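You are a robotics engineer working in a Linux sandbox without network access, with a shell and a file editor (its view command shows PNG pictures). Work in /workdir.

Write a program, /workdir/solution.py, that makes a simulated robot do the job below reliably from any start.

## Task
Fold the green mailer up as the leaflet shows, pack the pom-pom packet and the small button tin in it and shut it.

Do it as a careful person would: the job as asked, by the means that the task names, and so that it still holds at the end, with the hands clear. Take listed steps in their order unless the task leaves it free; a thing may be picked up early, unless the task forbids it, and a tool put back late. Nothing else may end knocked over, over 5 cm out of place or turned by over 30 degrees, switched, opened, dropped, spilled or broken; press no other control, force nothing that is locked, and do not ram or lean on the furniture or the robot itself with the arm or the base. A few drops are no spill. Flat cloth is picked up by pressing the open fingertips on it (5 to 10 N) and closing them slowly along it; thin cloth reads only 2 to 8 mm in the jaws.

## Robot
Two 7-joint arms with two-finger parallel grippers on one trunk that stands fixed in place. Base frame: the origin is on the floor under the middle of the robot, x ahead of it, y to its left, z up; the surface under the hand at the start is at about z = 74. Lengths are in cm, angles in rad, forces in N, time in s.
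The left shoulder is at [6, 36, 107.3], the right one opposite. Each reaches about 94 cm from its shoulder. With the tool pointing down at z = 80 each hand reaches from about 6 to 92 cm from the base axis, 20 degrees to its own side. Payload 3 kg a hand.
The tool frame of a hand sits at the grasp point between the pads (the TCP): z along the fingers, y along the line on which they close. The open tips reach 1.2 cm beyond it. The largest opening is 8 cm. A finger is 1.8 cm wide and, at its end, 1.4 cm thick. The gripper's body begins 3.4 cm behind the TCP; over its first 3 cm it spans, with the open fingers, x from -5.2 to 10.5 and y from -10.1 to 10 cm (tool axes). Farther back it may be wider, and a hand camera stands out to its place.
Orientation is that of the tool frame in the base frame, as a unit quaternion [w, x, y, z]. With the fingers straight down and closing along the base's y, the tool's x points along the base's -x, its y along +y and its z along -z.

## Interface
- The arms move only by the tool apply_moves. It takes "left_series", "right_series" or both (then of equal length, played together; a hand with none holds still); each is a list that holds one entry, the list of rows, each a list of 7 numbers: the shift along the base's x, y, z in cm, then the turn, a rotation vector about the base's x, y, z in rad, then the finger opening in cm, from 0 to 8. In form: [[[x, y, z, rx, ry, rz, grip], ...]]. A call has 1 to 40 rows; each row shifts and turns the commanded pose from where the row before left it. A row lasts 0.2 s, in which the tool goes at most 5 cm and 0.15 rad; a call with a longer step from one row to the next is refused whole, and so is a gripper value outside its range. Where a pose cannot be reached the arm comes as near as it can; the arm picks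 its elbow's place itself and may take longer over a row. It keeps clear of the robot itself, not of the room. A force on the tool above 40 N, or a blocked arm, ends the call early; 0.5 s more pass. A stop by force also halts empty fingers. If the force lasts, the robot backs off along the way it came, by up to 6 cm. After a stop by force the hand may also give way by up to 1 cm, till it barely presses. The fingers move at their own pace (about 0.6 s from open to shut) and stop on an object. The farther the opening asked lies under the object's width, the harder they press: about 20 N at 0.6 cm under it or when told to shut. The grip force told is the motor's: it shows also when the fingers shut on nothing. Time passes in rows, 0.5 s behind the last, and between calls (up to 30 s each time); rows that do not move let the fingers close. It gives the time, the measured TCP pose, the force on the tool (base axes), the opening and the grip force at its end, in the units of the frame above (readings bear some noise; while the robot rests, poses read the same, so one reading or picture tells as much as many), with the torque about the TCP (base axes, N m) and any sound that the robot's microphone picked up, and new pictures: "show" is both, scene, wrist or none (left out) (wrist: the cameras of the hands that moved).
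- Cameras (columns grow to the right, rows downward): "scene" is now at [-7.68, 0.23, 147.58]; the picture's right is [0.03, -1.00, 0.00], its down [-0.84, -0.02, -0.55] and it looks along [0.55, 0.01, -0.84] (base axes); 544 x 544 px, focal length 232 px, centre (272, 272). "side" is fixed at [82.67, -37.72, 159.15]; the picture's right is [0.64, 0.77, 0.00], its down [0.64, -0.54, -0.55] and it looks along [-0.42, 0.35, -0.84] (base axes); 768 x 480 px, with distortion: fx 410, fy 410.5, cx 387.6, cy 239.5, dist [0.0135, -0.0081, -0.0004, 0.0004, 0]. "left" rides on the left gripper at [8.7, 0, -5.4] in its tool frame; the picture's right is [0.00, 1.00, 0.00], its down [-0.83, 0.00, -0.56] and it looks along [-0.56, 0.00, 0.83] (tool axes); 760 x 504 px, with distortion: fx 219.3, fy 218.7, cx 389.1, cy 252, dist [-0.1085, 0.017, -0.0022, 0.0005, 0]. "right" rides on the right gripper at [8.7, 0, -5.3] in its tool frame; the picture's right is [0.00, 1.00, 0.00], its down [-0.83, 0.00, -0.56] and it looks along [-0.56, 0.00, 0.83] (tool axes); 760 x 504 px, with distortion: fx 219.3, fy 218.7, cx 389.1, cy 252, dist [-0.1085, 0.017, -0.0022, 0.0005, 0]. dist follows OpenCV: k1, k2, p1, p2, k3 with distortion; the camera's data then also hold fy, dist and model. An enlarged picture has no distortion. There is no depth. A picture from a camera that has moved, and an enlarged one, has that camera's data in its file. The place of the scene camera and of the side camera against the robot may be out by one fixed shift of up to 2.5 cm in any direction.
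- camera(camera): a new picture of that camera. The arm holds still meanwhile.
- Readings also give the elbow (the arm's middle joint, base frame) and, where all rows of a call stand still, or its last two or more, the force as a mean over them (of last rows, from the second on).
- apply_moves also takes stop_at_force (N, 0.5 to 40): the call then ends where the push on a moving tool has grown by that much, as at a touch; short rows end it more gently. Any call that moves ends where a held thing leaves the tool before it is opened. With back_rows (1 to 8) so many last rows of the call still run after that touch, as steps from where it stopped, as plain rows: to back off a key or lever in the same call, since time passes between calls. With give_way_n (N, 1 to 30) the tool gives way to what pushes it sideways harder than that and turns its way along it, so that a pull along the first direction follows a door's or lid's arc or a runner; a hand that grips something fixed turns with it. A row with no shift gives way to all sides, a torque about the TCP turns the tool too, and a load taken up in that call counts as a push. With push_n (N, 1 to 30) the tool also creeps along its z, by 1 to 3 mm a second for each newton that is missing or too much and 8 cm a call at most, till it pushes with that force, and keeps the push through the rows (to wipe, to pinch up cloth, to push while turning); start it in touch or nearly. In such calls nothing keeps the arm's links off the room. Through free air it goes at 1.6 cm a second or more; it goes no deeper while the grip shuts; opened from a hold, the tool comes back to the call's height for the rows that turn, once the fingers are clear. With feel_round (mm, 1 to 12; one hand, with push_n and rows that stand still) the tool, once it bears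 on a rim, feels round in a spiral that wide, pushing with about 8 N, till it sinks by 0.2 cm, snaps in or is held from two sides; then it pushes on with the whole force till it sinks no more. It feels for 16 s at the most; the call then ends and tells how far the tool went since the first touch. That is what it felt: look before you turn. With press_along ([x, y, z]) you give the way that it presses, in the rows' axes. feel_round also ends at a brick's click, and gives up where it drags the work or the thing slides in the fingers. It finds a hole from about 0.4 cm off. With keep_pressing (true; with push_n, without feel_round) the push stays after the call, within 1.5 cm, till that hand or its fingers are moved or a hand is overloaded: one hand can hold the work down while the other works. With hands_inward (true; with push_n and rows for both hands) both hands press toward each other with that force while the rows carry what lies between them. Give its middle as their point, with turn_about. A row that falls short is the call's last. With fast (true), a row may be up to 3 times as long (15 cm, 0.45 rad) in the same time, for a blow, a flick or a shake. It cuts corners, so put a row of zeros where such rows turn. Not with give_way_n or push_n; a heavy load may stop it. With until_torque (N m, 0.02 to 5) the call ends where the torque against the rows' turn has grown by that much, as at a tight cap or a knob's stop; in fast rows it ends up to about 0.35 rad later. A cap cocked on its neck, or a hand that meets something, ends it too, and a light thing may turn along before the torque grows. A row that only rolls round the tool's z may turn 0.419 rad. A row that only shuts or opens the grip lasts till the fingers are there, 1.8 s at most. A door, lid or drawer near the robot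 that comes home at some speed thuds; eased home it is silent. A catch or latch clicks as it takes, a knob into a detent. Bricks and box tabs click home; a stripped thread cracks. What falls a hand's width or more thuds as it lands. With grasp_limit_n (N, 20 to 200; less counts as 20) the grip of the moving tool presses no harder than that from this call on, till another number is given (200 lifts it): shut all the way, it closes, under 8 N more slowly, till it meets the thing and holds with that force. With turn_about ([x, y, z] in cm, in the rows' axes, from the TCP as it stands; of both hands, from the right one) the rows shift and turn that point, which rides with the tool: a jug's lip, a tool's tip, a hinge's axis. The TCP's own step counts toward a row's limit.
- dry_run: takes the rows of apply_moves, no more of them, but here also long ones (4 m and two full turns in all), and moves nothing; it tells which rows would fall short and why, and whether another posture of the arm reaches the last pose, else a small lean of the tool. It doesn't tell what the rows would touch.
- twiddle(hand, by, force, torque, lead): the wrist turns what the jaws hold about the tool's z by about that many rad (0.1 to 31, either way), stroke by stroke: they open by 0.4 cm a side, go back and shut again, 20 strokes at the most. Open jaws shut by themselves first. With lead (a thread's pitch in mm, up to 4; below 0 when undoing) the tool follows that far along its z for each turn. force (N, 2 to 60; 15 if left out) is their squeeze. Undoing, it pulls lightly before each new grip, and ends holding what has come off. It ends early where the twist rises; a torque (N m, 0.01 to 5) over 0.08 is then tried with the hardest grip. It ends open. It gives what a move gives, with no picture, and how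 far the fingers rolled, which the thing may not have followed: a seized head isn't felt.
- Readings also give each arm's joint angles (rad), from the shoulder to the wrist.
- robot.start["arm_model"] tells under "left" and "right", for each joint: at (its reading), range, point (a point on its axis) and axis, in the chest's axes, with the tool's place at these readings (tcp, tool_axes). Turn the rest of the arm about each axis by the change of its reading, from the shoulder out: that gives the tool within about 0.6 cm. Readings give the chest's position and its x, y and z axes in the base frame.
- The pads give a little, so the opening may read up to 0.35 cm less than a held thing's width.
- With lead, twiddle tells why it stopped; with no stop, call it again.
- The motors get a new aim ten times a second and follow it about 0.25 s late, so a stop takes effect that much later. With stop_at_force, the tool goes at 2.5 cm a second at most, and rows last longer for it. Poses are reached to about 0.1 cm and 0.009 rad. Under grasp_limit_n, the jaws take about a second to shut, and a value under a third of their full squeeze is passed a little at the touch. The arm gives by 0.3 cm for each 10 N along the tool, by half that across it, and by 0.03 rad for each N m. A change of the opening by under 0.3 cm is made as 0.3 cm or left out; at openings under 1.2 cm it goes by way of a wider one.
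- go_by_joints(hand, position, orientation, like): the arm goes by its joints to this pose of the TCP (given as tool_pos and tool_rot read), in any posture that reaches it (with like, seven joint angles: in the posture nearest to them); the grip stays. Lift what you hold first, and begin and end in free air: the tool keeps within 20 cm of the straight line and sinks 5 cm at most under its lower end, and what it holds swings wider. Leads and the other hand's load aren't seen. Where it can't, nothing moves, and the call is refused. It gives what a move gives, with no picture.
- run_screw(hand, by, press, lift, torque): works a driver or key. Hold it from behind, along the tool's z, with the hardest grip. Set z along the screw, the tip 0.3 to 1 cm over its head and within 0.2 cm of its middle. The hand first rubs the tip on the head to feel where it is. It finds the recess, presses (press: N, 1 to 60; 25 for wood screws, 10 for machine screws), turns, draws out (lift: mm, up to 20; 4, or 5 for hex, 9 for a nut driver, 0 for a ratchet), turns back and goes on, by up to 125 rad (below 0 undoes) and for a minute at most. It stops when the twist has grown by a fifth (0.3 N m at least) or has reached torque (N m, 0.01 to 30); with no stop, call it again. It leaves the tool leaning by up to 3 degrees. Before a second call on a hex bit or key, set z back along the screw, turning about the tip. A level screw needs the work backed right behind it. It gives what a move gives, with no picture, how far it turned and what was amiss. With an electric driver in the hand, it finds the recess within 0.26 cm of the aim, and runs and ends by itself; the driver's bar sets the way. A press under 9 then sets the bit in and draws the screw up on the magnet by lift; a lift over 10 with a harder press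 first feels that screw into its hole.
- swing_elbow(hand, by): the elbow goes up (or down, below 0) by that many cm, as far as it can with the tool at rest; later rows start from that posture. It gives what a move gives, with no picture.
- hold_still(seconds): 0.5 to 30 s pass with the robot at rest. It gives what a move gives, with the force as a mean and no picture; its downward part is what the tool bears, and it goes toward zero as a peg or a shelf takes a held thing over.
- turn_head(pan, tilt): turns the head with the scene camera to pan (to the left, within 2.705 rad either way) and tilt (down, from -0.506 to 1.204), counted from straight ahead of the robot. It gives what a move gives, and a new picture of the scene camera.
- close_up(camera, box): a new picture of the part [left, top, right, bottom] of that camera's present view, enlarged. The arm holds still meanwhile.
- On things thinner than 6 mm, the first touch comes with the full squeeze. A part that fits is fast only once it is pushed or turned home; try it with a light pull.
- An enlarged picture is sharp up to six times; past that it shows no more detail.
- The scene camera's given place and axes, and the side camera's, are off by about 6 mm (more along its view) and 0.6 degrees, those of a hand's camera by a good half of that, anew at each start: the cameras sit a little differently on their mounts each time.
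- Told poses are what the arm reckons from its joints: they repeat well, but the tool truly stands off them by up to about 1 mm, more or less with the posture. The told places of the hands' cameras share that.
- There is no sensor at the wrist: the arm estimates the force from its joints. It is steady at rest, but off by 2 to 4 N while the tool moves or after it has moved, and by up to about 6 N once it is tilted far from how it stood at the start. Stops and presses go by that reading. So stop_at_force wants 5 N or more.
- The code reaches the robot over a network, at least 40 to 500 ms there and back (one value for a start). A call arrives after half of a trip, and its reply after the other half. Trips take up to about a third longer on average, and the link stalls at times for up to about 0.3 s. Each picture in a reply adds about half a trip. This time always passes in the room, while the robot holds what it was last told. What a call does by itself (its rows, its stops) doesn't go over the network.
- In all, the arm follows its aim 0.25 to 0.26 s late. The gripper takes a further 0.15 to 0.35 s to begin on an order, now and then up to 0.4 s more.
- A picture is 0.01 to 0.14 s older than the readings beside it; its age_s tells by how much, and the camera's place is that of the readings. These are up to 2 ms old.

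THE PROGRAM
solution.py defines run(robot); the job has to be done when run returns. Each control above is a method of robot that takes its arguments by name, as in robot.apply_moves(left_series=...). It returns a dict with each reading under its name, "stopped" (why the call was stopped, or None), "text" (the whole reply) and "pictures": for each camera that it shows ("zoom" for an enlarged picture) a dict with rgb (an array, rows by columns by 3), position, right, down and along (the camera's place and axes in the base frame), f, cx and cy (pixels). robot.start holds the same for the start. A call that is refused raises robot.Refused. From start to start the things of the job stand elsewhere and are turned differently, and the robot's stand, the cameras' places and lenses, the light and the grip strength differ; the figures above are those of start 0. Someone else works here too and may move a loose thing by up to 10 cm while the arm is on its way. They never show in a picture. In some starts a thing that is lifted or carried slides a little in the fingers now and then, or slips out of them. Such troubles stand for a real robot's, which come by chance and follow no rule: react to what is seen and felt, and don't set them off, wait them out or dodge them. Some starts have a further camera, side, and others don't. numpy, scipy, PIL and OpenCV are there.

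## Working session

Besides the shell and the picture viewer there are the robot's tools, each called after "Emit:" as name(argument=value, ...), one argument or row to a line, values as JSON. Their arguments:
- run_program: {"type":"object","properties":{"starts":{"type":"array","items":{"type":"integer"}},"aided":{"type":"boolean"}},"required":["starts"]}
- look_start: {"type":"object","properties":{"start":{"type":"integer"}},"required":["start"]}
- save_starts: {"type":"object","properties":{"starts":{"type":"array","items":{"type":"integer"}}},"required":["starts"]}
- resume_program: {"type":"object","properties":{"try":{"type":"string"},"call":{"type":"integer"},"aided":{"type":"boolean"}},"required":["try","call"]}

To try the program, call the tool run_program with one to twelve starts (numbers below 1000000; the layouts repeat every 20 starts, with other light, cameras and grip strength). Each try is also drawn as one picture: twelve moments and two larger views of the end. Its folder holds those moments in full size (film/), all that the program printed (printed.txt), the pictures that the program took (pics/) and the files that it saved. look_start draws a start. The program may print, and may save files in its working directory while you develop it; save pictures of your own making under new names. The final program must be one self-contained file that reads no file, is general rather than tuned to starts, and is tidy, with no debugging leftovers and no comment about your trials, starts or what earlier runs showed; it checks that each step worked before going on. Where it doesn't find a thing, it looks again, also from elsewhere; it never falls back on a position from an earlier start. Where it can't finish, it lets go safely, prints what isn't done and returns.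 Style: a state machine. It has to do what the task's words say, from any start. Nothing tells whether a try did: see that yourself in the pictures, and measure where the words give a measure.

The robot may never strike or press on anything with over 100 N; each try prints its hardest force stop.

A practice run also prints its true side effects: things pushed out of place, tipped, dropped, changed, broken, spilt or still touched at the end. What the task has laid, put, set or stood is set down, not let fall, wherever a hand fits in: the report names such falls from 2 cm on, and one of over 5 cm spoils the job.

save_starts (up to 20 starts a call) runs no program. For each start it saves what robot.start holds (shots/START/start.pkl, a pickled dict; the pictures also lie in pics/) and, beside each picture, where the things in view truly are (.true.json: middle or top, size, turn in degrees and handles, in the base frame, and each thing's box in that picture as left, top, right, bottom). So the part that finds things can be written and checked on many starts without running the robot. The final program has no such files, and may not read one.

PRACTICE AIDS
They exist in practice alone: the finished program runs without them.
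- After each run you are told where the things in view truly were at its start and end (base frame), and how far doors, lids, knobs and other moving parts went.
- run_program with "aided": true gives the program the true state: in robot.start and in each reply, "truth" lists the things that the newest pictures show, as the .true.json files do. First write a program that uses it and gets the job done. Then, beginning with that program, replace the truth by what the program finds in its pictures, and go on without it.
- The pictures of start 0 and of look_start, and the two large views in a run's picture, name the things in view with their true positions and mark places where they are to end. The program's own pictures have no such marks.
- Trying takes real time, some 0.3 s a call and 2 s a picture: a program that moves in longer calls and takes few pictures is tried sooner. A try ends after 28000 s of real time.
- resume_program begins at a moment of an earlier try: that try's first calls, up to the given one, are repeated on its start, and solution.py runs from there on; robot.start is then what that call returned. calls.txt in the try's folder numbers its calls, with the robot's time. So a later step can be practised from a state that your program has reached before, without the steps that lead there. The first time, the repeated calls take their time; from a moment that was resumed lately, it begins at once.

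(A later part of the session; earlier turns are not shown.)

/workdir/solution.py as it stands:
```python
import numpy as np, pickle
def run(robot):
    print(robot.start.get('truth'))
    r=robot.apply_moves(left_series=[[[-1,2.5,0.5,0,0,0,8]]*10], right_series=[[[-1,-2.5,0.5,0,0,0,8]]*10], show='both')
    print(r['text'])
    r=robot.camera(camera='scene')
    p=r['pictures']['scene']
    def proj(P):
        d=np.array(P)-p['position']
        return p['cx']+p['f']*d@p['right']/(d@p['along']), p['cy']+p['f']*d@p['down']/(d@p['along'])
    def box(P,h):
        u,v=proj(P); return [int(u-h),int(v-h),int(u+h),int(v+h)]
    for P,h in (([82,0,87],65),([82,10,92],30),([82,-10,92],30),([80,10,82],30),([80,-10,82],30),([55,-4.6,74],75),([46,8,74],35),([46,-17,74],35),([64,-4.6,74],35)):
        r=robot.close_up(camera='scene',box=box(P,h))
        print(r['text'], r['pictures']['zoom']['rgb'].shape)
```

Emit:
run_program(
  starts=[17],
  aided=true,
)

```text
start 17: the program ran to its end; ended at 4 s after 11 calls; force stops 0; side effects: none; picture: runs/002_start17/film.png
truly, at the start (base frame, cm): green mailer middle [45.9, -4.6, 74.1], turned -89.0 degrees; pom-pom packet middle [43.1, 25.4, 74.9], turned 20.0 degrees; green mailer inside top [46.3, -4.6, 74.3], turned -89.0 degrees; small button tin middle [46.8, -37.0, 74.9], turned -46.0 degrees; green mailer left lid wing middle [63.1, 6.3, 74.1], turned to 0.0 degrees (shut 90.0, open 0.0); green mailer left back ear middle [54.3, 7.1, 74.1], turned to 0.0 degrees (shut 90.0, open 0.0); green mailer left inner wall middle [45.4, 14.8, 74.1], turned to 0.0 degrees (shut 90.0, open 0.0); green mailer left wall top middle [45.5, 11.4, 74.1], turned to 0.0 degrees (shut 90.0, open 0.0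); mailer leaflet middle [86.0, 0.5, 87.3], turned -91.0 degrees; green mailer left outer wall middle [45.6, 7.9, 74.1], turned to -0.0 degrees (shut 90.0, open 0.0); green mailer right inner wall middle [46.4, -24.0, 74.1], turned to 0.0 degrees (shut 90.0, open 0.0); end board middle [50.5, 45.3, 79.1], turned -90.0 degrees; green mailer right wall top middle [46.3, -20.6, 74.1], turned to 0.0 degrees (shut 90.0, open 0.0); green mailer lid middle [63.3, -4.2, 74.1], turned to -0.0 degrees (shut 90.0, open 0.0); green mailer tuck flap middle [71.6, -4.0, 74.1], turned to -0.0 degrees (shut 90.0, open 0.0); green mailer right outer wall middle [46.2, -17.1, 74.1], turned to -0.0 degrees (shut 90.0, open 0.0)
truly, at the end (base frame, cm): green mailer middle [45.9, -4.6, 74.1], turned -89.0 degrees; pom-pom packet middle [43.1, 25.4, 74.9], turned 20.0 degrees; green mailer inside top [46.3, -4.6, 74.3], turned -89.0 degrees; small button tin middle [46.8, -37.0, 74.9], turned -46.0 degrees; end board middle [50.5, 45.3, 79.1], turned -90.0 degrees; locking pin middle [56.3, 53.7, 76.6], turned -90.0 degrees; holder rod middle [50.3, 55.2, 77.1], turned 89.0 degrees; locking pin middle [56.3, 58.7, 76.6], turned -90.0 degrees; holder rod middle [45.1, 55.2, 77.1], turned 89.0 degrees; rod rest middle [50.5, 52.5, 75.5], turned -90.0 degrees; green mailer left inner wall middle [45.4, 14.8, 74.1], turned to 0.0 degrees (shut 90.0, open 0.0)
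truly, parts that move: green mailer left lid wing turns from 90 (shut) to 0 (open) degrees: 0 at the start, 0 to 0 on the way, 0 at the end; green mailer left back ear turns from 90 (shut) to 0 (open) degrees: 0 at the start, 0 to 0 on the way, 0 at the end; green mailer left inner wall turns from 90 (shut) to 0 (open) degrees: 0 at the start, 0 to 0 on the way, 0 at the end; green mailer left wall top turns from 90 (shut) to 0 (open) degrees: 0 at the start, 0 to 0 on the way, 0 at the end; green mailer left outer wall turns from 90 (shut) to 0 (open) degrees: -0 at the start, -0 to -0 on the way, -0 at the end; green mailer right inner wall turns from 90 (shut) to 0 (open) degrees: 0 at the start, 0 to 0 on the way, 0 at the end; green mailer right wall top turns from 90 (shut) to 0 (open) degrees: 0 at the start, 0 to 0 on the way, 0 at the end; green mailer lid turns from 90 (shut) to 0 (open) degrees: -0 at the start, -0 to -0 on the way, -0 at the end
wall', 'centre': [46.4, -24.0, 74.1], 'handles': [[46.4, -26.4, 74.1]], 'moves': 'turns', 'axis': [-1.0, -0.03, 0.0], 'pivot': [46.3, -20.9, 74.1], 'now': 0.0, 'shut_open': [90.0, 0.0]}, {'name': 'end board', 'centre': [50.5, 45.3, 79.1], 'size': [1.2, 15.6, 7.2], 'yaw': -90.0, 'tilt': 0, 'foot_top_z': [75.5, 82.7]}, {'name': 'green mailer right wall top', 'centre': [46.3, -20.6, 74.1], 'moves': 'turns', 'axis': [-1.0, -0.03, 0.0], 'pivot': [46.3, -20.3, 74.1], 'now': 0.0, 'shut_open': [90.0, 0.0]}, {'name': 'green mailer lid', 'centre': [63.3, -4.2, 74.1], 'moves': 'turns', 'axis': [0.03, -1.0, 0.0], 'pivot': [57.8, -4.3, 74.1], 'now': -0.0, 'shut_open': [90.0, 0.0]}, {'name': 'green mailer tuck flap', 'centre': [71.6, -4.0, 74.1], 'handles': [[73.6, -3.9, 74.1]], 'moves': 'turns', 'axis': [0.03, -1.0, 0.0], 'pivot':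 [68.8, -4.0, 74.1], 'now': -0.0, 'shut_open': [90.0, 0.0]}, {'name': 'green mailer right outer wall', 'centre': [46.2, -17.1, 74.1], 'moves': 'turns', 'axis': [-1.0, -0.03, 0.0], 'pivot': [46.1, -14.0, 74.1], 'now': -0.0, 'shut_open': [90.0, 0.0]}]
time_s: 2.8
left_tool_pos: [54.78, 46.28, 102.64]
left_tool_rot: [0.0, 0.0, 1.0, 0.0]
left_contact_force: [-0.8, 0.5, 0.1]
left_ft_torque: [-0.01, -0.07, -0.02]
left_opening: 7.99
left_grip_force: 0.2
left_joint angles: [-0.065, -0.094, -0.141, 2.3, -0.016, 0.934, -0.195]
left_elbow: [11.1, 37.48, 139.49]
right_tool_pos: [37.24, -55.97, 112.0]
right_tool_rot: [0.0, 0.0, 1.0, 0.0]
right_contact_force: [0.3, 0.6, 0.9]
right_ft_torque: [-0.07, 0.02, -0.06]
right_opening: 7.99
right_grip_force: 0.1
right_joint angles: [-0.215, -0.616, -0.302, 2.506, -0.183, 1.236, -0.403]
right_elbow: [-6.11, -35.89, 137.61]
left joints allow a turn about the tool's z of: [3.491, -2.269]
right joints allow a turn about the tool's z of: [3.665, -4.014]
chest position: [-0.01, -0.0, 107.28]
chest axes: [[1.0, 0.0, 0.0], [0.0, 1.0, 0.0001], [0.0, -0.0001, 1.0]]
head pan, tilt: [0.002, 1.124]
4.18 times; it has an f, cx and cy of its own (544, 544, 3)
9.06 times; it has an f, cx and cy of its own (544, 544, 3)
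9.06 times; it has an f, cx and cy of its own (544, 544, 3)
9.06 times; it has an f, cx and cy of its own (544, 544, 3)
9.06 times; it has an f, cx and cy of its own (544, 544, 3)
3.63 times; it has an f, cx and cy of its own (544, 544, 3)
7.77 times; it has an f, cx and cy of its own (544, 544, 3)
7.77 times; it has an f, cx and cy of its own (544, 544, 3)
7.77 times; it has an f, cx and cy of its own (544, 544, 3)
```

```bash
cd /workdir; ls runs/002_start17 runs/002_start17/*/; cat runs/002_start17/calls.txt; python3 - <<'E'
import cv2,glob,numpy as np
f=sorted(glob.glob('runs/002_start17/pics/*zoom*.png'));print(f)
I=[cv2.imread(x) for x in f]
cv2.imwrite('/tmp/a.png',cv2.resize(I[0],None,fx=2,fy=2,interpolation=cv2.INTER_CUBIC))
cv2.imwrite('/tmp/b.png',np.vstack([np.hstack(I[1:3]),np.hstack(I[3:5])]))
cv2.imwrite('/tmp/c.png',np.vstack([np.hstack(I[5:7]),np.hstack(I[7:9])]))
E
```

```text
runs/002_start17:
calls.txt
film
film.png
pics
printed.txt
solution.py

runs/002_start17/film/:
00_0s.png
01_0s.png
02_3s.png
03_3s.png
04_3s.png
05_3s.png
06_3s.png
07_3s.png
08_3s.png
09_3s.png
10_4s.png
11_4s.png

runs/002_start17/pics/:
000_left.json
000_left.png
000_right.json
000_right.png
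000_scene.json
000_scene.png
000_side.json
000_side.png
001_left.json
001_left.png
001_right.json
001_right.png
001_scene.json
001_scene.png
002_scene.json
002_scene.png
003_zoom.json
003_zoom.png
004_zoom.json
004_zoom.png
005_zoom.json
005_zoom.png
006_zoom.json
006_zoom.png
007_zoom.json
007_zoom.png
008_zoom.json
008_zoom.png
009_zoom.json
009_zoom.png
010_zoom.json
010_zoom.png
011_zoom.json
011_zoom.png
1 2.8 s apply_moves
2 2.9 s camera
3 3.0 s close_up
4 3.1 s close_up
5 3.1 s close_up
6 3.2 s close_up
7 3.3 s close_up
8 3.4 s close_up
9 3.5 s close_up
10 3.5 s close_up
11 3.6 s close_up
['runs/002_start17/pics/003_zoom.png', 'runs/002_start17/pics/004_zoom.png', 'runs/002_start17/pics/005_zoom.png', 'runs/002_start17/pics/006_zoom.png', 'runs/002_start17/pics/007_zoom.png', 'runs/002_start17/pics/008_zoom.png', 'runs/002_start17/pics/009_zoom.png', 'runs/002_start17/pics/010_zoom.png', 'runs/002_start17/pics/011_zoom.png']
```

View /tmp/a.png

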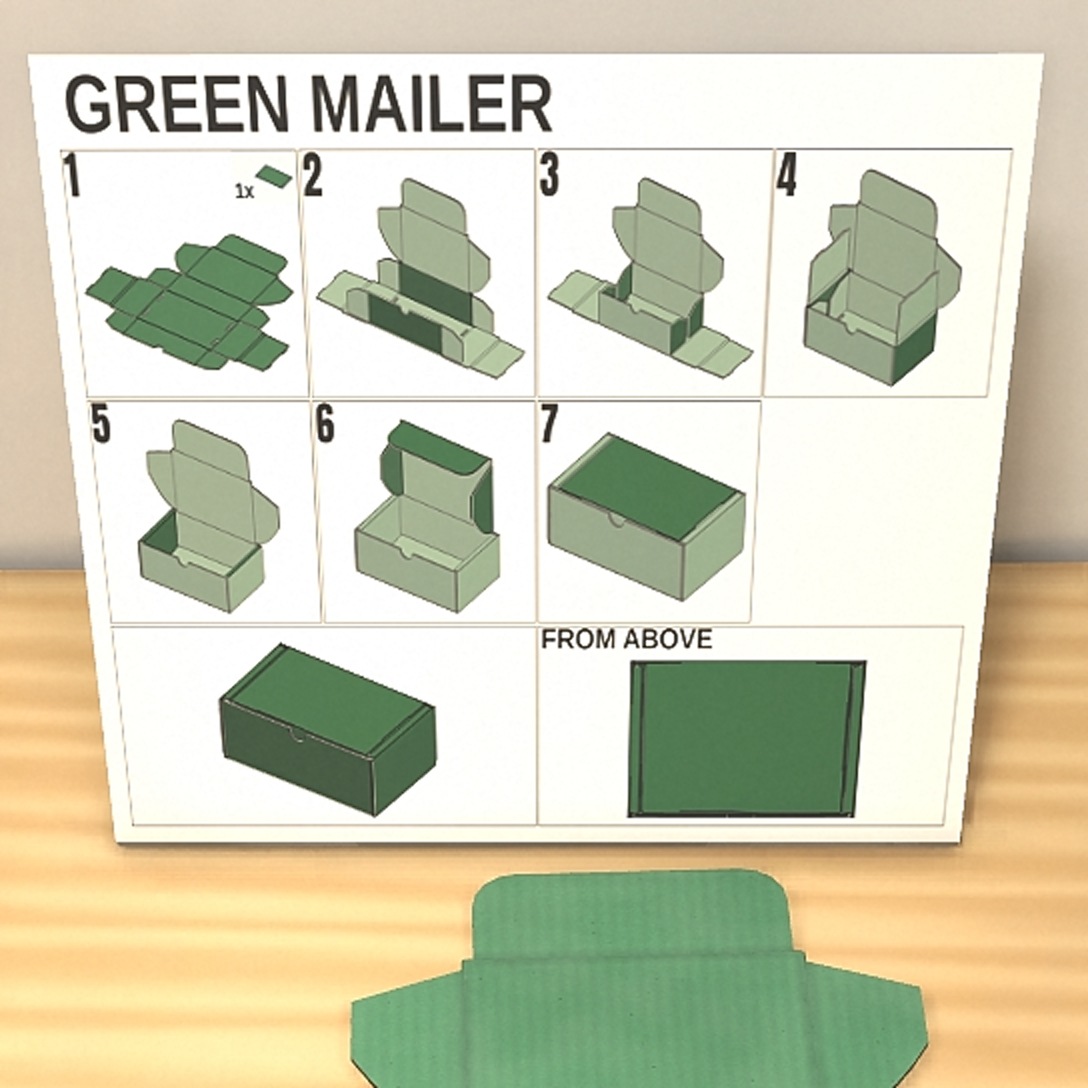

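View /tmp/c.png

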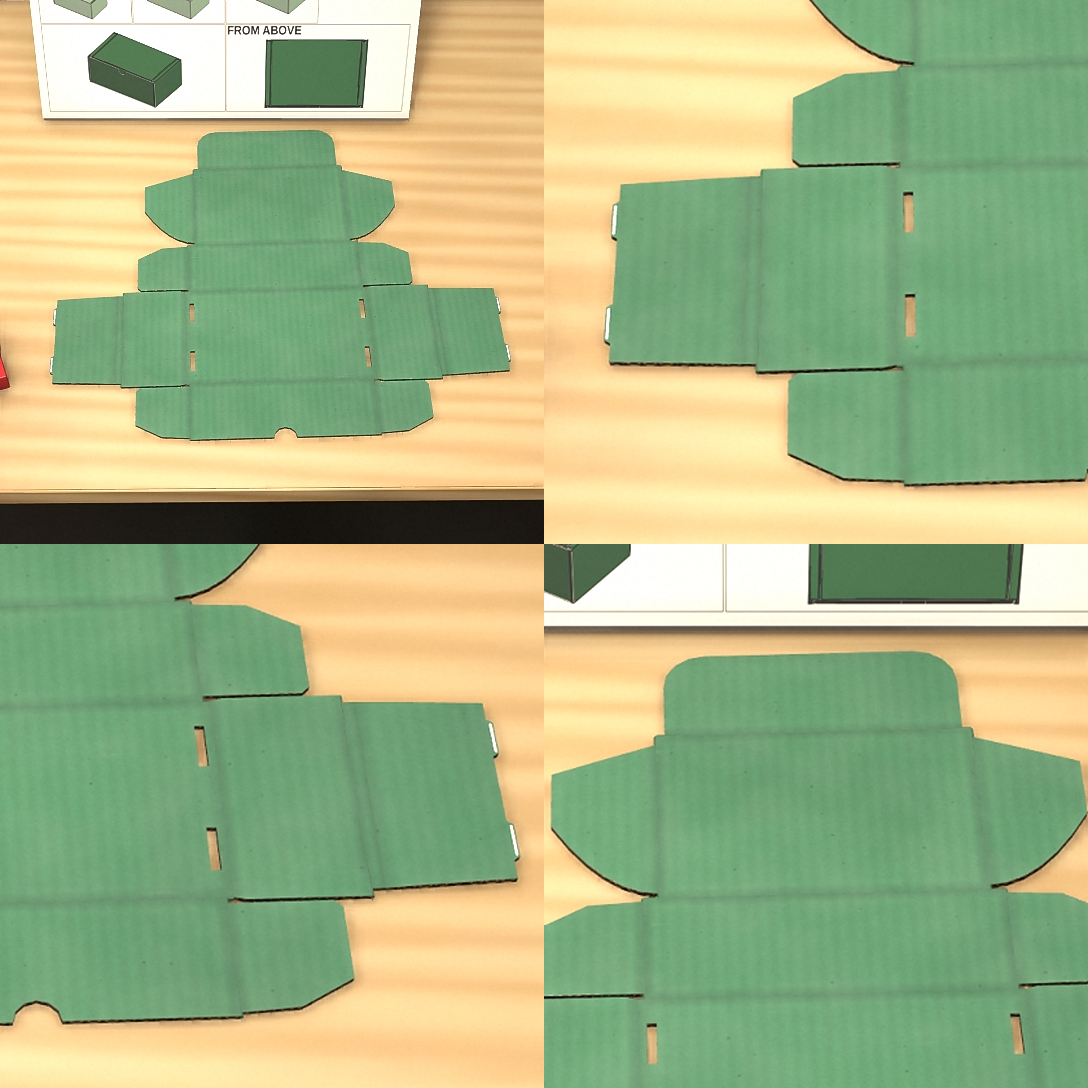

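```bash
mkdir -p /workdir/dev; cd /workdir; cat > dev/lib.py <<'E'
import numpy as np, cv2, json, time
from scipy.spatial.transform import Rotation as Rot
np.set_printoptions(precision=2, suppress=True, linewidth=160)
HANDS=('left','right')
rad=np.radians
def A(*a): return np.array(a,float)
def rot(axis,deg):
    a={'x':(1,0,0),'y':(0,1,0),'z':(0,0,1)}[axis] if isinstance(axis,str) else axis
    a=np.array(a,float); return Rot.from_rotvec(a/np.linalg.norm(a)*rad(deg)).as_matrix()
DOWN=np.diag([-1.,1,-1])
def qmat(q): return Rot.from_quat([q[1],q[2],q[3],q[0]]).as_matrix()
def rvec(R): return Rot.from_matrix(R).as_rotvec()
SHORT={'left lid wing':'Lw','right lid wing':'Rw','tuck flap':'tuck','lid':'lid','back wall':'back','front wall':'front','left back ear':'Lbe','right back ear':'Rbe','left front ear':'Lfe','right front ear':'Rfe','left outer wall':'Lo','right outer wall':'Ro','left wall top':'Lt','right wall top':'Rt','left inner wall':'Li','right inner wall':'Ri'}
class Bot:
    def __init__(s,robot):
        s.r=robot; s.last=robot.start; s.cmd={}; s.grip={}; s.T={}; s.seen(robot.start)
        for h in HANDS: s.sync(h); s.grip[h]=float(np.clip(round(s.last[h+'_opening'],1),0,8))
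    def seen(s,r):
        s.fresh={}
        for t in r.get('truth') or []: s.T[t['name']]=t; s.fresh[t['name']]=t
    def pose(s,h): return np.array(s.last[h+'_tool_pos'],float), qmat(s.last[h+'_tool_rot'])
    def sync(s,h): s.cmd[h]=s.pose(h)
    def force(s,h): return np.array(s.last[h+'_contact_force'])
    def plan(s,h,w,v,wv):
        p,R=s.cmd[h]; g=s.grip[h]; out=[]
        return out
    def go(s,left=None,right=None,v=3.0,w=0.14,tag=None,**kw):
        """each: list of (p,R,g) waypoints (None keeps)"""
        W={h:(x if isinstance(x,list) else [x]) for h,x in (('left',left),('right',right)) if x is not None}
        n=max(len(x) for x in W.values())
        cur={h:(s.cmd[h][0],s.cmd[h][1],s.grip[h]) for h in W}
        rows={h:[] for h in W}; poses={h:[] for h in W}
        for i in range(n):
            tg={}; k=1
            for h in W:
                x=W[h][min(i,len(W[h])-1)]; x=tuple(x)+(None,)*(3-len(x))
                tg[h]=tuple(c if a is None else a for a,c in zip(x,cur[h]))
                k=max(k,int(np.ceil(np.linalg.norm(tg[h][0]-cur[h][0])/v-1e-6)),int(np.ceil(np.linalg.norm(rvec(tg[h][1]@cur[h][1].T))/w-1e-6)))
            for h in W:
                dp=(tg[h][0]-cur[h][0])/k; dr=rvec(tg[h][1]@cur[h][1].T)/k
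                for j in range(k):
                    rows[h].append([*map(float,dp),*map(float,dr),float(tg[h][2])])
                    poses[h].append((cur[h][0]+dp*(j+1),Rot.from_rotvec(dr*(j+1)).as_matrix()@cur[h][1],tg[h][2]))
                cur[h]=tg[h]
        N=len(next(iter(rows.values())))
        for a in range(0,N,40):
            r=s.r.apply_moves(**{h+'_series':[rows[h][a:a+40]] for h in W},**kw); s.last=r; s.seen(r)
            for h in W:
                p,R,g=poses[h][min(a+40,N)-1]; s.cmd[h]=(p,R); s.grip[h]=g
            if r['stopped']:
                print('  STOP',tag,r['stopped'][:200])
                for h in W: s.sync(h)
                break
        if tag is not None: s.rep(tag,W)
        return r
    def rep(s,tag,hs=HANDS):
        o=f"[{tag}] t={s.last['time_s']:.0f}"
        for h in hs:
            p,R=s.pose(h); e=np.degrees(np.linalg.norm(rvec(R@s.cmd[h][1].T)))
            o+=f" | {h[0]} p={p} err={p-s.cmd[h][0]} {e:.1f}d F={s.force(h).round(1)} g={s.last[h+'_opening']}"
        snd=[l for l in s.last['text'].split('\n') if 'sound' in l.lower() or 'hear' in l.lower()]
        print(o,*snd); s.ang()
    def ang(s):
        m=s.fresh.get('green mailer')
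        print('     ',(m['centre'],m['yaw'],m['tilt']) if m else '',' '.join(f"{k}={s.fresh['green mailer '+n]['now']:.0f}" for n,k in SHORT.items() if 'green mailer '+n in s.fresh))
    def cam(s,c):
        r=s.r.camera(camera=c); s.seen(r); return r['pictures'][c]
    def wait(s,t,tag=None):
        r=s.r.hold_still(seconds=t); s.last=r; s.seen(r)
        if tag: s.rep(tag)
    def zoom(s,c,P,half,name=None):
        """half: cm at the point"""
        if not hasattr(s,'cams'): s.cams={}
        if c in('left','right') or c not in s.cams: s.cams[c]=s.cam(c)
        p=s.cams[c]; u,v=project(p,np.array([P]))[0]; h=half*p['f']/((np.array(P)-p['position'])@p['along'])
        H,W=p['rgb'].shape[:2]; hx=h*W/H
        u=np.clip(u,hx,W-hx); v=np.clip(v,h,H-h)
        r=s.r.close_up(camera=c,box=[int(u-hx),int(v-h),int(u+hx),int(v+h)]); s.seen(r)
        return r['pictures']['zoom']
def project(p,P):
    d=np.asarray(P,float)-p['position']; z=d@p['along']; x=d@p['right']/z; y=d@p['down']/z
    if 'dist' in p:
        k1,k2,p1,p2,k3=p['dist']; r2=x*x+y*y; k=1+r2*(k1+r2*(k2+r2*k3))
        x,y=x*k+2*p1*x*y+p2*(r2+2*x*x),y*k+p1*(r2+2*y*y)+2*p2*x*y
    return np.stack([p['cx']+p['f']*x,p['cy']+p.get('fy',p['f'])*y],-1)
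E
cat > dev/mk.sh <<'E'
#!/bin/bash
cd /workdir; cat dev/lib.py - > solution.py; python3 -m py_compile solution.py
E
chmod +x dev/mk.sh
cat > dev/sheet.py <<'E'
import sys,cv2,glob,numpy as np,os
# sheet.py [run] pattern cols width [idx...]
runs=sorted(glob.glob('/workdir/runs/*'))
run=runs[-1] if sys.argv[1]=='-' else [r for r in runs if os.path.basename(r).startswith(sys.argv[1])][0]
f=sorted(glob.glob(f'{run}/{sys.argv[2]}')); cols=int(sys.argv[3]); W=int(sys.argv[4])
if len(sys.argv)>5: f=[f[int(i)] for i in sys.argv[5:]]
I=[]
for x in f:
    a=cv2.imread(x); a=cv2.resize(a,(W,int(a.shape[0]*W/a.shape[1])),interpolation=cv2.INTER_AREA if W<a.shape[1] else cv2.INTER_CUBIC)
    cv2.putText(a,os.path.basename(x)[:-4],(4,16),0,0.5,(0,0,255),2); I.append(a)
rows=[]
for i in range(0,len(I),cols):
    r=I[i:i+cols]; H=max(a.shape[0] for a in r)
    r=[np.pad(a,((0,H-a.shape[0]),(0,0),(0,0))) for a in r]+[np.zeros((H,W,3),np.uint8)]*(cols-len(r))
    rows.append(np.hstack(r))
cv2.imwrite('/tmp/s.png',np.vstack(rows)); print(run,len(f))
E
dev/mk.sh <<'E'
def run(robot):
    b=Bot(robot)
    # right hand in view of the cameras, left hand over the blank
    b.go(left=(A(45,35,100),DOWN,8),right=(A(50,-12,90),DOWN,2),tag='a')
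    print(len(b.last.get('truth',[])))
    b.zoom('scene',A(50,-12,96),14); b.zoom('side',A(50,-12,96),12)
    b.go(right=(None,rot('z',90)@DOWN,2),tag='b')
    b.zoom('scene',A(50,-12,96),14); b.zoom('side',A(50,-12,96),12)
    b.go(left=(A(50,12,92),rot('x',-56)@rot('z',-90)@DOWN,8),right=(A(50,-5,90),rot('z',90)@DOWN,2),tag='c')
    b.zoom('left',A(50,-5,91),3);b.zoom('left',A(50,-5,95),12)
    b.go(right=(A(50,-8,90),rot('z',0)@DOWN,2),tag='d')
    b.zoom('left',A(50,-8,91),3);b.zoom('left',A(50,-8,95),12)
    b.go(left=(A(50,35,100),DOWN,8),right=(A(50,-35,100),DOWN,2),tag='e')
    for P in ((46,10),(46,-19),(64,2),(64,-10),(39,2),(39,-10),(54,2),(54,-10)):
        b.zoom('side',A(*P,74.2),11)
    b.cam('side');b.ang()
    json.dump(b.T,open('truth.json','w'))
E
```

```text
(no output)
```

Emit:
run_program(
  starts=[17],
  aided=true,
)

```text
start 17: the program ran to its end; ended at 19 s after 28 calls; force stops 0; side effects: none; picture: runs/003_start17/film.png
truly, at the start (base frame, cm): green mailer middle [45.9, -4.6, 74.1], turned -89.0 degrees; pom-pom packet middle [43.1, 25.4, 74.9], turned 20.0 degrees; green mailer inside top [46.3, -4.6, 74.3], turned -89.0 degrees; small button tin middle [46.8, -37.0, 74.9], turned -46.0 degrees; green mailer left lid wing middle [63.1, 6.3, 74.1], turned to 0.0 degrees (shut 90.0, open 0.0); green mailer left back ear middle [54.3, 7.1, 74.1], turned to 0.0 degrees (shut 90.0, open 0.0); green mailer left inner wall middle [45.4, 14.8, 74.1], turned to 0.0 degrees (shut 90.0, open 0.0); green mailer left wall top middle [45.5, 11.4, 74.1], turned to 0.0 degrees (shut 90.0, open 0.0); mailer leaflet middle [86.0, 0.5, 87.3], turned -91.0 degrees; green mailer left outer wall middle [45.6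, 7.9, 74.1], turned to -0.0 degrees (shut 90.0, open 0.0); green mailer right inner wall middle [46.4, -24.0, 74.1], turned to 0.0 degrees (shut 90.0, open 0.0); end board middle [50.5, 45.3, 79.1], turned -90.0 degrees; green mailer right wall top middle [46.3, -20.6, 74.1], turned to 0.0 degrees (shut 90.0, open 0.0); green mailer lid middle [63.3, -4.2, 74.1], turned to -0.0 degrees (shut 90.0, open 0.0); green mailer tuck flap middle [71.6, -4.0, 74.1], turned to -0.0 degrees (shut 90.0, open 0.0); green mailer right outer wall middle [46.2, -17.1, 74.1], turned to -0.0 degrees (shut 90.0, open 0.0)
truly, at the end (base frame, cm): green mailer middle [45.9, -4.6, 74.1], turned -89.0 degrees; pom-pom packet middle [43.1, 25.4, 74.9], turned 20.0 degrees; green mailer inside top [46.3, -4.6, 74.3], turned -89.0 degrees; small button tin middle [46.8, -37.0, 74.9], turned -46.0 degrees; end board middle [50.5, 45.3, 79.1], turned -90.0 degrees; green mailer right inner wall middle [46.4, -24.0, 74.1], turned to 0.0 degrees (shut 90.0, open 0.0); green mailer right wall top middle [46.3, -20.6, 74.1], turned to 0.0 degrees (shut 90.0, open 0.0); locking pin middle [56.3, 53.7, 76.6], turned -90.0 degrees; holder rod middle [50.3, 55.2, 77.1], turned 89.0 degrees; rod rest middle [50.5, 52.5, 75.5], turned -90.0 degrees; holder rod middle [45.1, 55.2, 77.1], turned 89.0 degrees; green mailer right outer wall middle [46.2, -17.1, 74.1], turned to -0.0 degrees (shut 90.0, open 0.0); green mailer right back ear middle [54.9, -15.9, 74.1], turned to 0.0 degrees (shut 90.0, open 0.0); green mailer left inner wall middle [45.4, 14.8, 74.1], turned to 0.0 degrees (shut 90.0, open 0.0); locking pin middle [56.3, 58.7, 76.6], turned -90.0 degrees; green mailer right front ear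 middle [37.5, -16.3, 74.1], turned to -0.0 degrees (shut 90.0, open 0.0)
truly, parts that move: green mailer left lid wing turns from 90 (shut) to 0 (open) degrees: 0 at the start, 0 to 0 on the way, 0 at the end; green mailer left back ear turns from 90 (shut) to 0 (open) degrees: 0 at the start, 0 to 0 on the way, 0 at the end; green mailer left inner wall turns from 90 (shut) to 0 (open) degrees: 0 at the start, 0 to 0 on the way, 0 at the end; green mailer left wall top turns from 90 (shut) to 0 (open) degrees: 0 at the start, 0 to 0 on the way, 0 at the end; green mailer left outer wall turns from 90 (shut) to 0 (open) degrees: -0 at the start, -0 to -0 on the way, -0 at the end; green mailer right inner wall turns from 90 (shut) to 0 (open) degrees: 0 at the start, 0 to 0 on the way, 0 at the end; green mailer right wall top turns from 90 (shut) to 0 (open) degrees: 0 at the start, 0 to 0 on the way, 0 at the end; green mailer lid turns from 90 (shut) to 0 (open) degrees: -0 at the start, -0 to -0 on the way, -0 at the end
[a] t=3 | l p=[45.07 34.85 99.94] err=[ 0.07 -0.15 -0.06] 0.0d F=[-0.2 -1.5  0.4] g=7.99 | r p=[ 49.99 -12.19  89.97] err=[-0.01 -0.19 -0.03] 0.2d F=[-0.3  1.1  0.1] g=1.94
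      ([45.9, -4.6, 74.1], -89.0, 0) Rw=0 lid=-0 back=-0 front=0 Lbe=0 Rbe=0 Rfe=-0 Lo=-0 Ro=-0 Rt=0 Ri=0
16
[b] t=7 | r p=[ 49.97 -12.07  89.97] err=[-0.03 -0.07 -0.03] 0.3d F=[0.  0.2 0.7] g=1.94
      ([45.9, -4.6, 74.1], -89.0, 0) Rw=0 lid=-0 back=-0 front=0 Lbe=0 Rbe=0 Rfe=-0 Lo=-0 Ro=-0 Rt=0 Ri=0
[c] t=11 | l p=[49.97 11.95 91.93] err=[-0.03 -0.05 -0.07] 0.3d F=[-1.4 -1.1 -0.4] g=7.99 | r p=[49.92 -5.04 90.  ] err=[-0.08 -0.04  0.  ] 0.3d F=[ 0.8 -0.9  0.3] g=1.94
      ([45.9, -4.6, 74.1], -89.0, 0) Lw=0 lid=-0 back=-0 front=0 Lbe=0 Rbe=0 Lfe=-0 Lo=-0 Ro=-0 Lt=0 Rt=0 Li=0
[d] t=15 | r p=[49.96 -8.03 89.99] err=[-0.04 -0.03 -0.01] 0.4d F=[0.6 1.6 0.9] g=1.94
      ([45.9, -4.6, 74.1], -89.0, 0) Rw=0 lid=-0 back=-0 front=0 Lbe=0 Rbe=0 Rfe=-0 Lo=-0 Ro=-0 Lt=0 Rt=0 Li=0
[e] t=18 | l p=[ 49.94  34.98 100.02] err=[-0.06 -0.02  0.02] 0.4d F=[-1.  -0.2  1.2] g=7.99 | r p=[ 49.97 -35.12  99.96] err=[-0.03 -0.12 -0.04] 0.1d F=[ 0.3 -0.3  0.1] g=1.94
      ([45.9, -4.6, 74.1], -89.0, 0) Rbe=0 Rfe=-0 Ro=-0 Rt=0 Li=0 Ri=0
      ([45.9, -4.6, 74.1], -89.0, 0) Rbe=0 Rfe=-0 Ro=-0 Rt=0 Li=0 Ri=0
```

```bash
cd /workdir; ls runs/003*; python3 dev/sheet.py - 'pics/*zoom.png' 3 600 0 1 2 4 5 3 6 7
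```

```text
calls.txt
film
film.png
pics
printed.txt
solution.py
truth.json
/workdir/runs/003_start17 8
```

View /tmp/s.png

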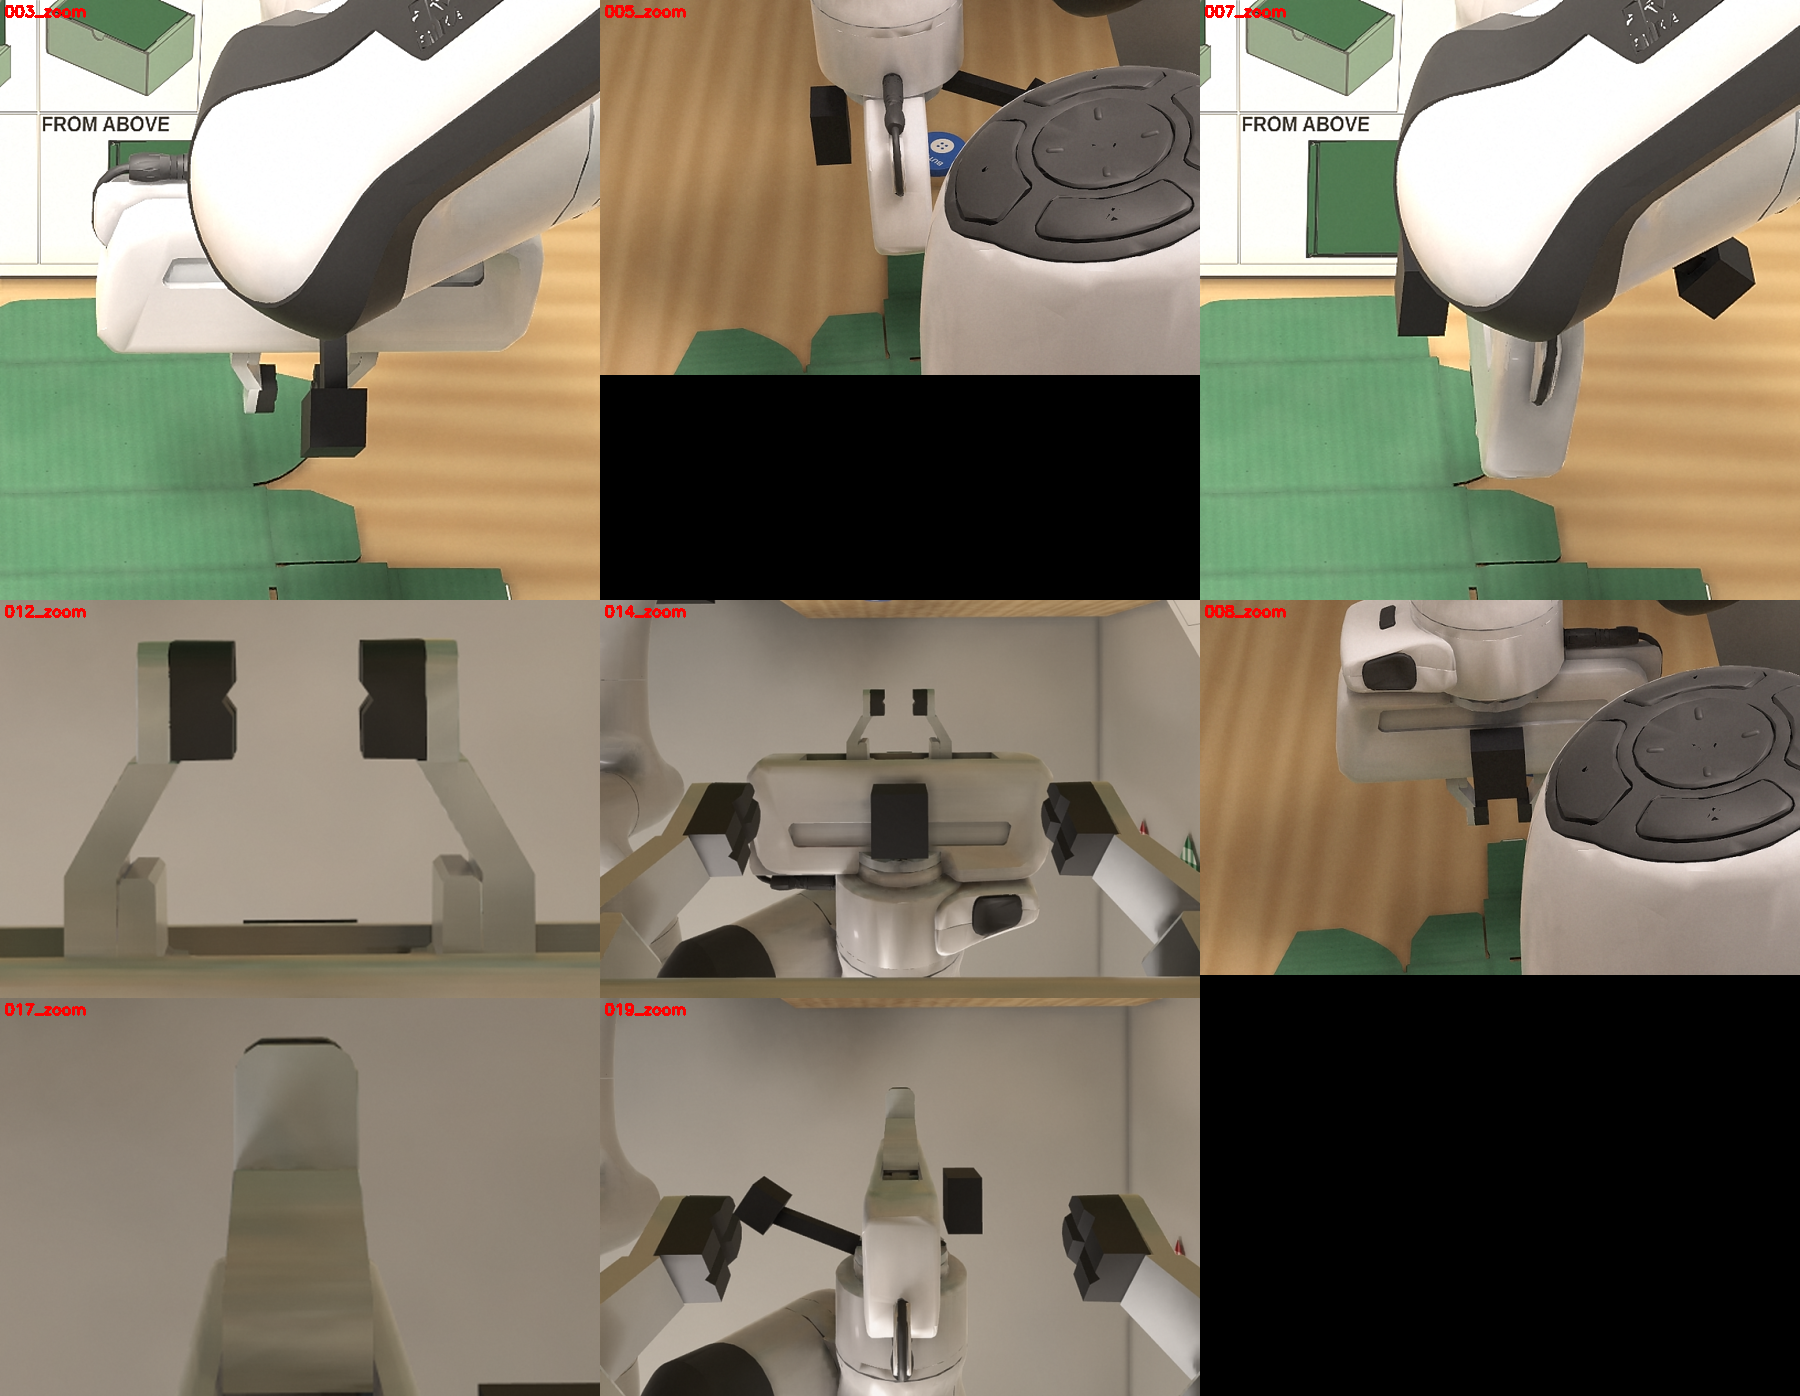

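```bash
cd /workdir; cat > dev/geo.py <<'E'
import json,glob,numpy as np,collections
D=collections.defaultdict(list)
for s in range(20):
    T={}
    for f in glob.glob(f'shots/{s}/pics/*.true.json'):
        for t in json.load(open(f))['things']: T[t['name']]=t
    m=T['green mailer']; c=np.array(m['centre'][:2]); a=np.radians(m['yaw']+90)
    R=np.array([[np.cos(a),-np.sin(a)],[np.sin(a),np.cos(a)]])
    for n,t in T.items():
        if 'green' in n and 'pivot' in t:
            D[n].append(np.r_[(np.array(t['pivot'][:2])-c)@R,(np.array(t['centre'][:2])-c)@R,t['pivot'][2],t['shut_open']])
for n in sorted(D): print(n[13:].ljust(18),len(D[n]),np.mean(D[n],0).round(2))
E
python3 dev/geo.py; python3 - <<'E'
import json,glob,cv2,numpy as np,sys
sys.path.insert(0,'/workdir/dev'); from lib import *
f=sorted(glob.glob('/workdir/runs/003*/pics/*zoom.png'))[-8:]
S=30; xs=np.arange(32,-14,-1/S); ys=np.arange(25,-25,-1/S)
X,Y=np.meshgrid(xs,ys,indexing='ij'); a=np.radians(1.45)
P=np.stack([45.9+X*np.cos(a)-Y*np.sin(a),-4.6+X*np.sin(a)+Y*np.cos(a),X*0+74.3],-1)
out=np.zeros(X.shape+(3,),np.uint8); best=np.full(X.shape,1e9)
for x in f:
    p={k:(np.array(v) if isinstance(v,list) else v) for k,v in json.load(open(x[:-3]+'json')).items()}; im=cv2.imread(x)
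    uv=project(p,P).astype(np.float32); w=cv2.remap(im,uv[...,0],uv[...,1],cv2.INTER_CUBIC)
    d=np.maximum(abs(uv[...,0]/384-1),abs(uv[...,1]/240-1)); m=(d<best)&(d<1); out[m]=w[m]; best[m]=d[m]
cv2.imwrite('/tmp/rect.png',out)
E
```

```text
back wall          13 [ 5.67 -0.    8.83  0.   74.1  90.    0.  ]
front wall         9 [-5.64e+00  1.00e-02 -8.75e+00 -4.00e-02  7.41e+01  9.00e+01  0.00e+00]
left back ear      15 [ 8.89  8.99  8.71 11.48 74.1  90.    0.  ]
left front ear     12 [-8.87  8.98 -8.66 11.48 74.1  90.    0.  ]
left inner wall    17 [1.000e-02 1.630e+01 2.000e-02 1.941e+01 7.410e+01 9.000e+01 0.000e+00]
left lid wing      19 [17.29  8.2  17.49 10.51 74.1  90.    0.  ]
left outer wall    17 [ 2.000e-02  9.320e+00 -0.000e+00  1.249e+01  7.410e+01  9.000e+01
  0.000e+00]
left wall top      18 [1.000e-02 1.563e+01 1.000e-02 1.598e+01 7.410e+01 9.000e+01 0.000e+00]
lid                15 [1.196e+01 1.000e-02 1.746e+01 0.000e+00 7.410e+01 9.000e+01 0.000e+00]
right back ear     12 [  8.87  -9.     8.66 -11.51  74.1   90.     0.  ]
right front ear    10 [ -8.86  -8.98  -8.63 -11.49  74.1   90.     0.  ]
right inner wall   13 [-3.000e-02 -1.632e+01 -2.000e-02 -1.941e+01  7.410e+01  9.000e+01
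  0.000e+00]
right lid wing     13 [ 17.28  -8.19  17.5  -10.52  74.1   90.     0.  ]
right outer wall   14 [ 1.000e-02 -9.340e+00  1.000e-02 -1.251e+01  7.410e+01  9.000e+01
  0.000e+00]
right wall top     12 [ 1.000e-02 -1.564e+01  1.000e-02 -1.600e+01  7.410e+01  9.000e+01
  0.000e+00]
tuck flap          13 [2.292e+01 3.000e-02 2.572e+01 4.000e-02 7.410e+01 9.000e+01 0.000e+00]
```

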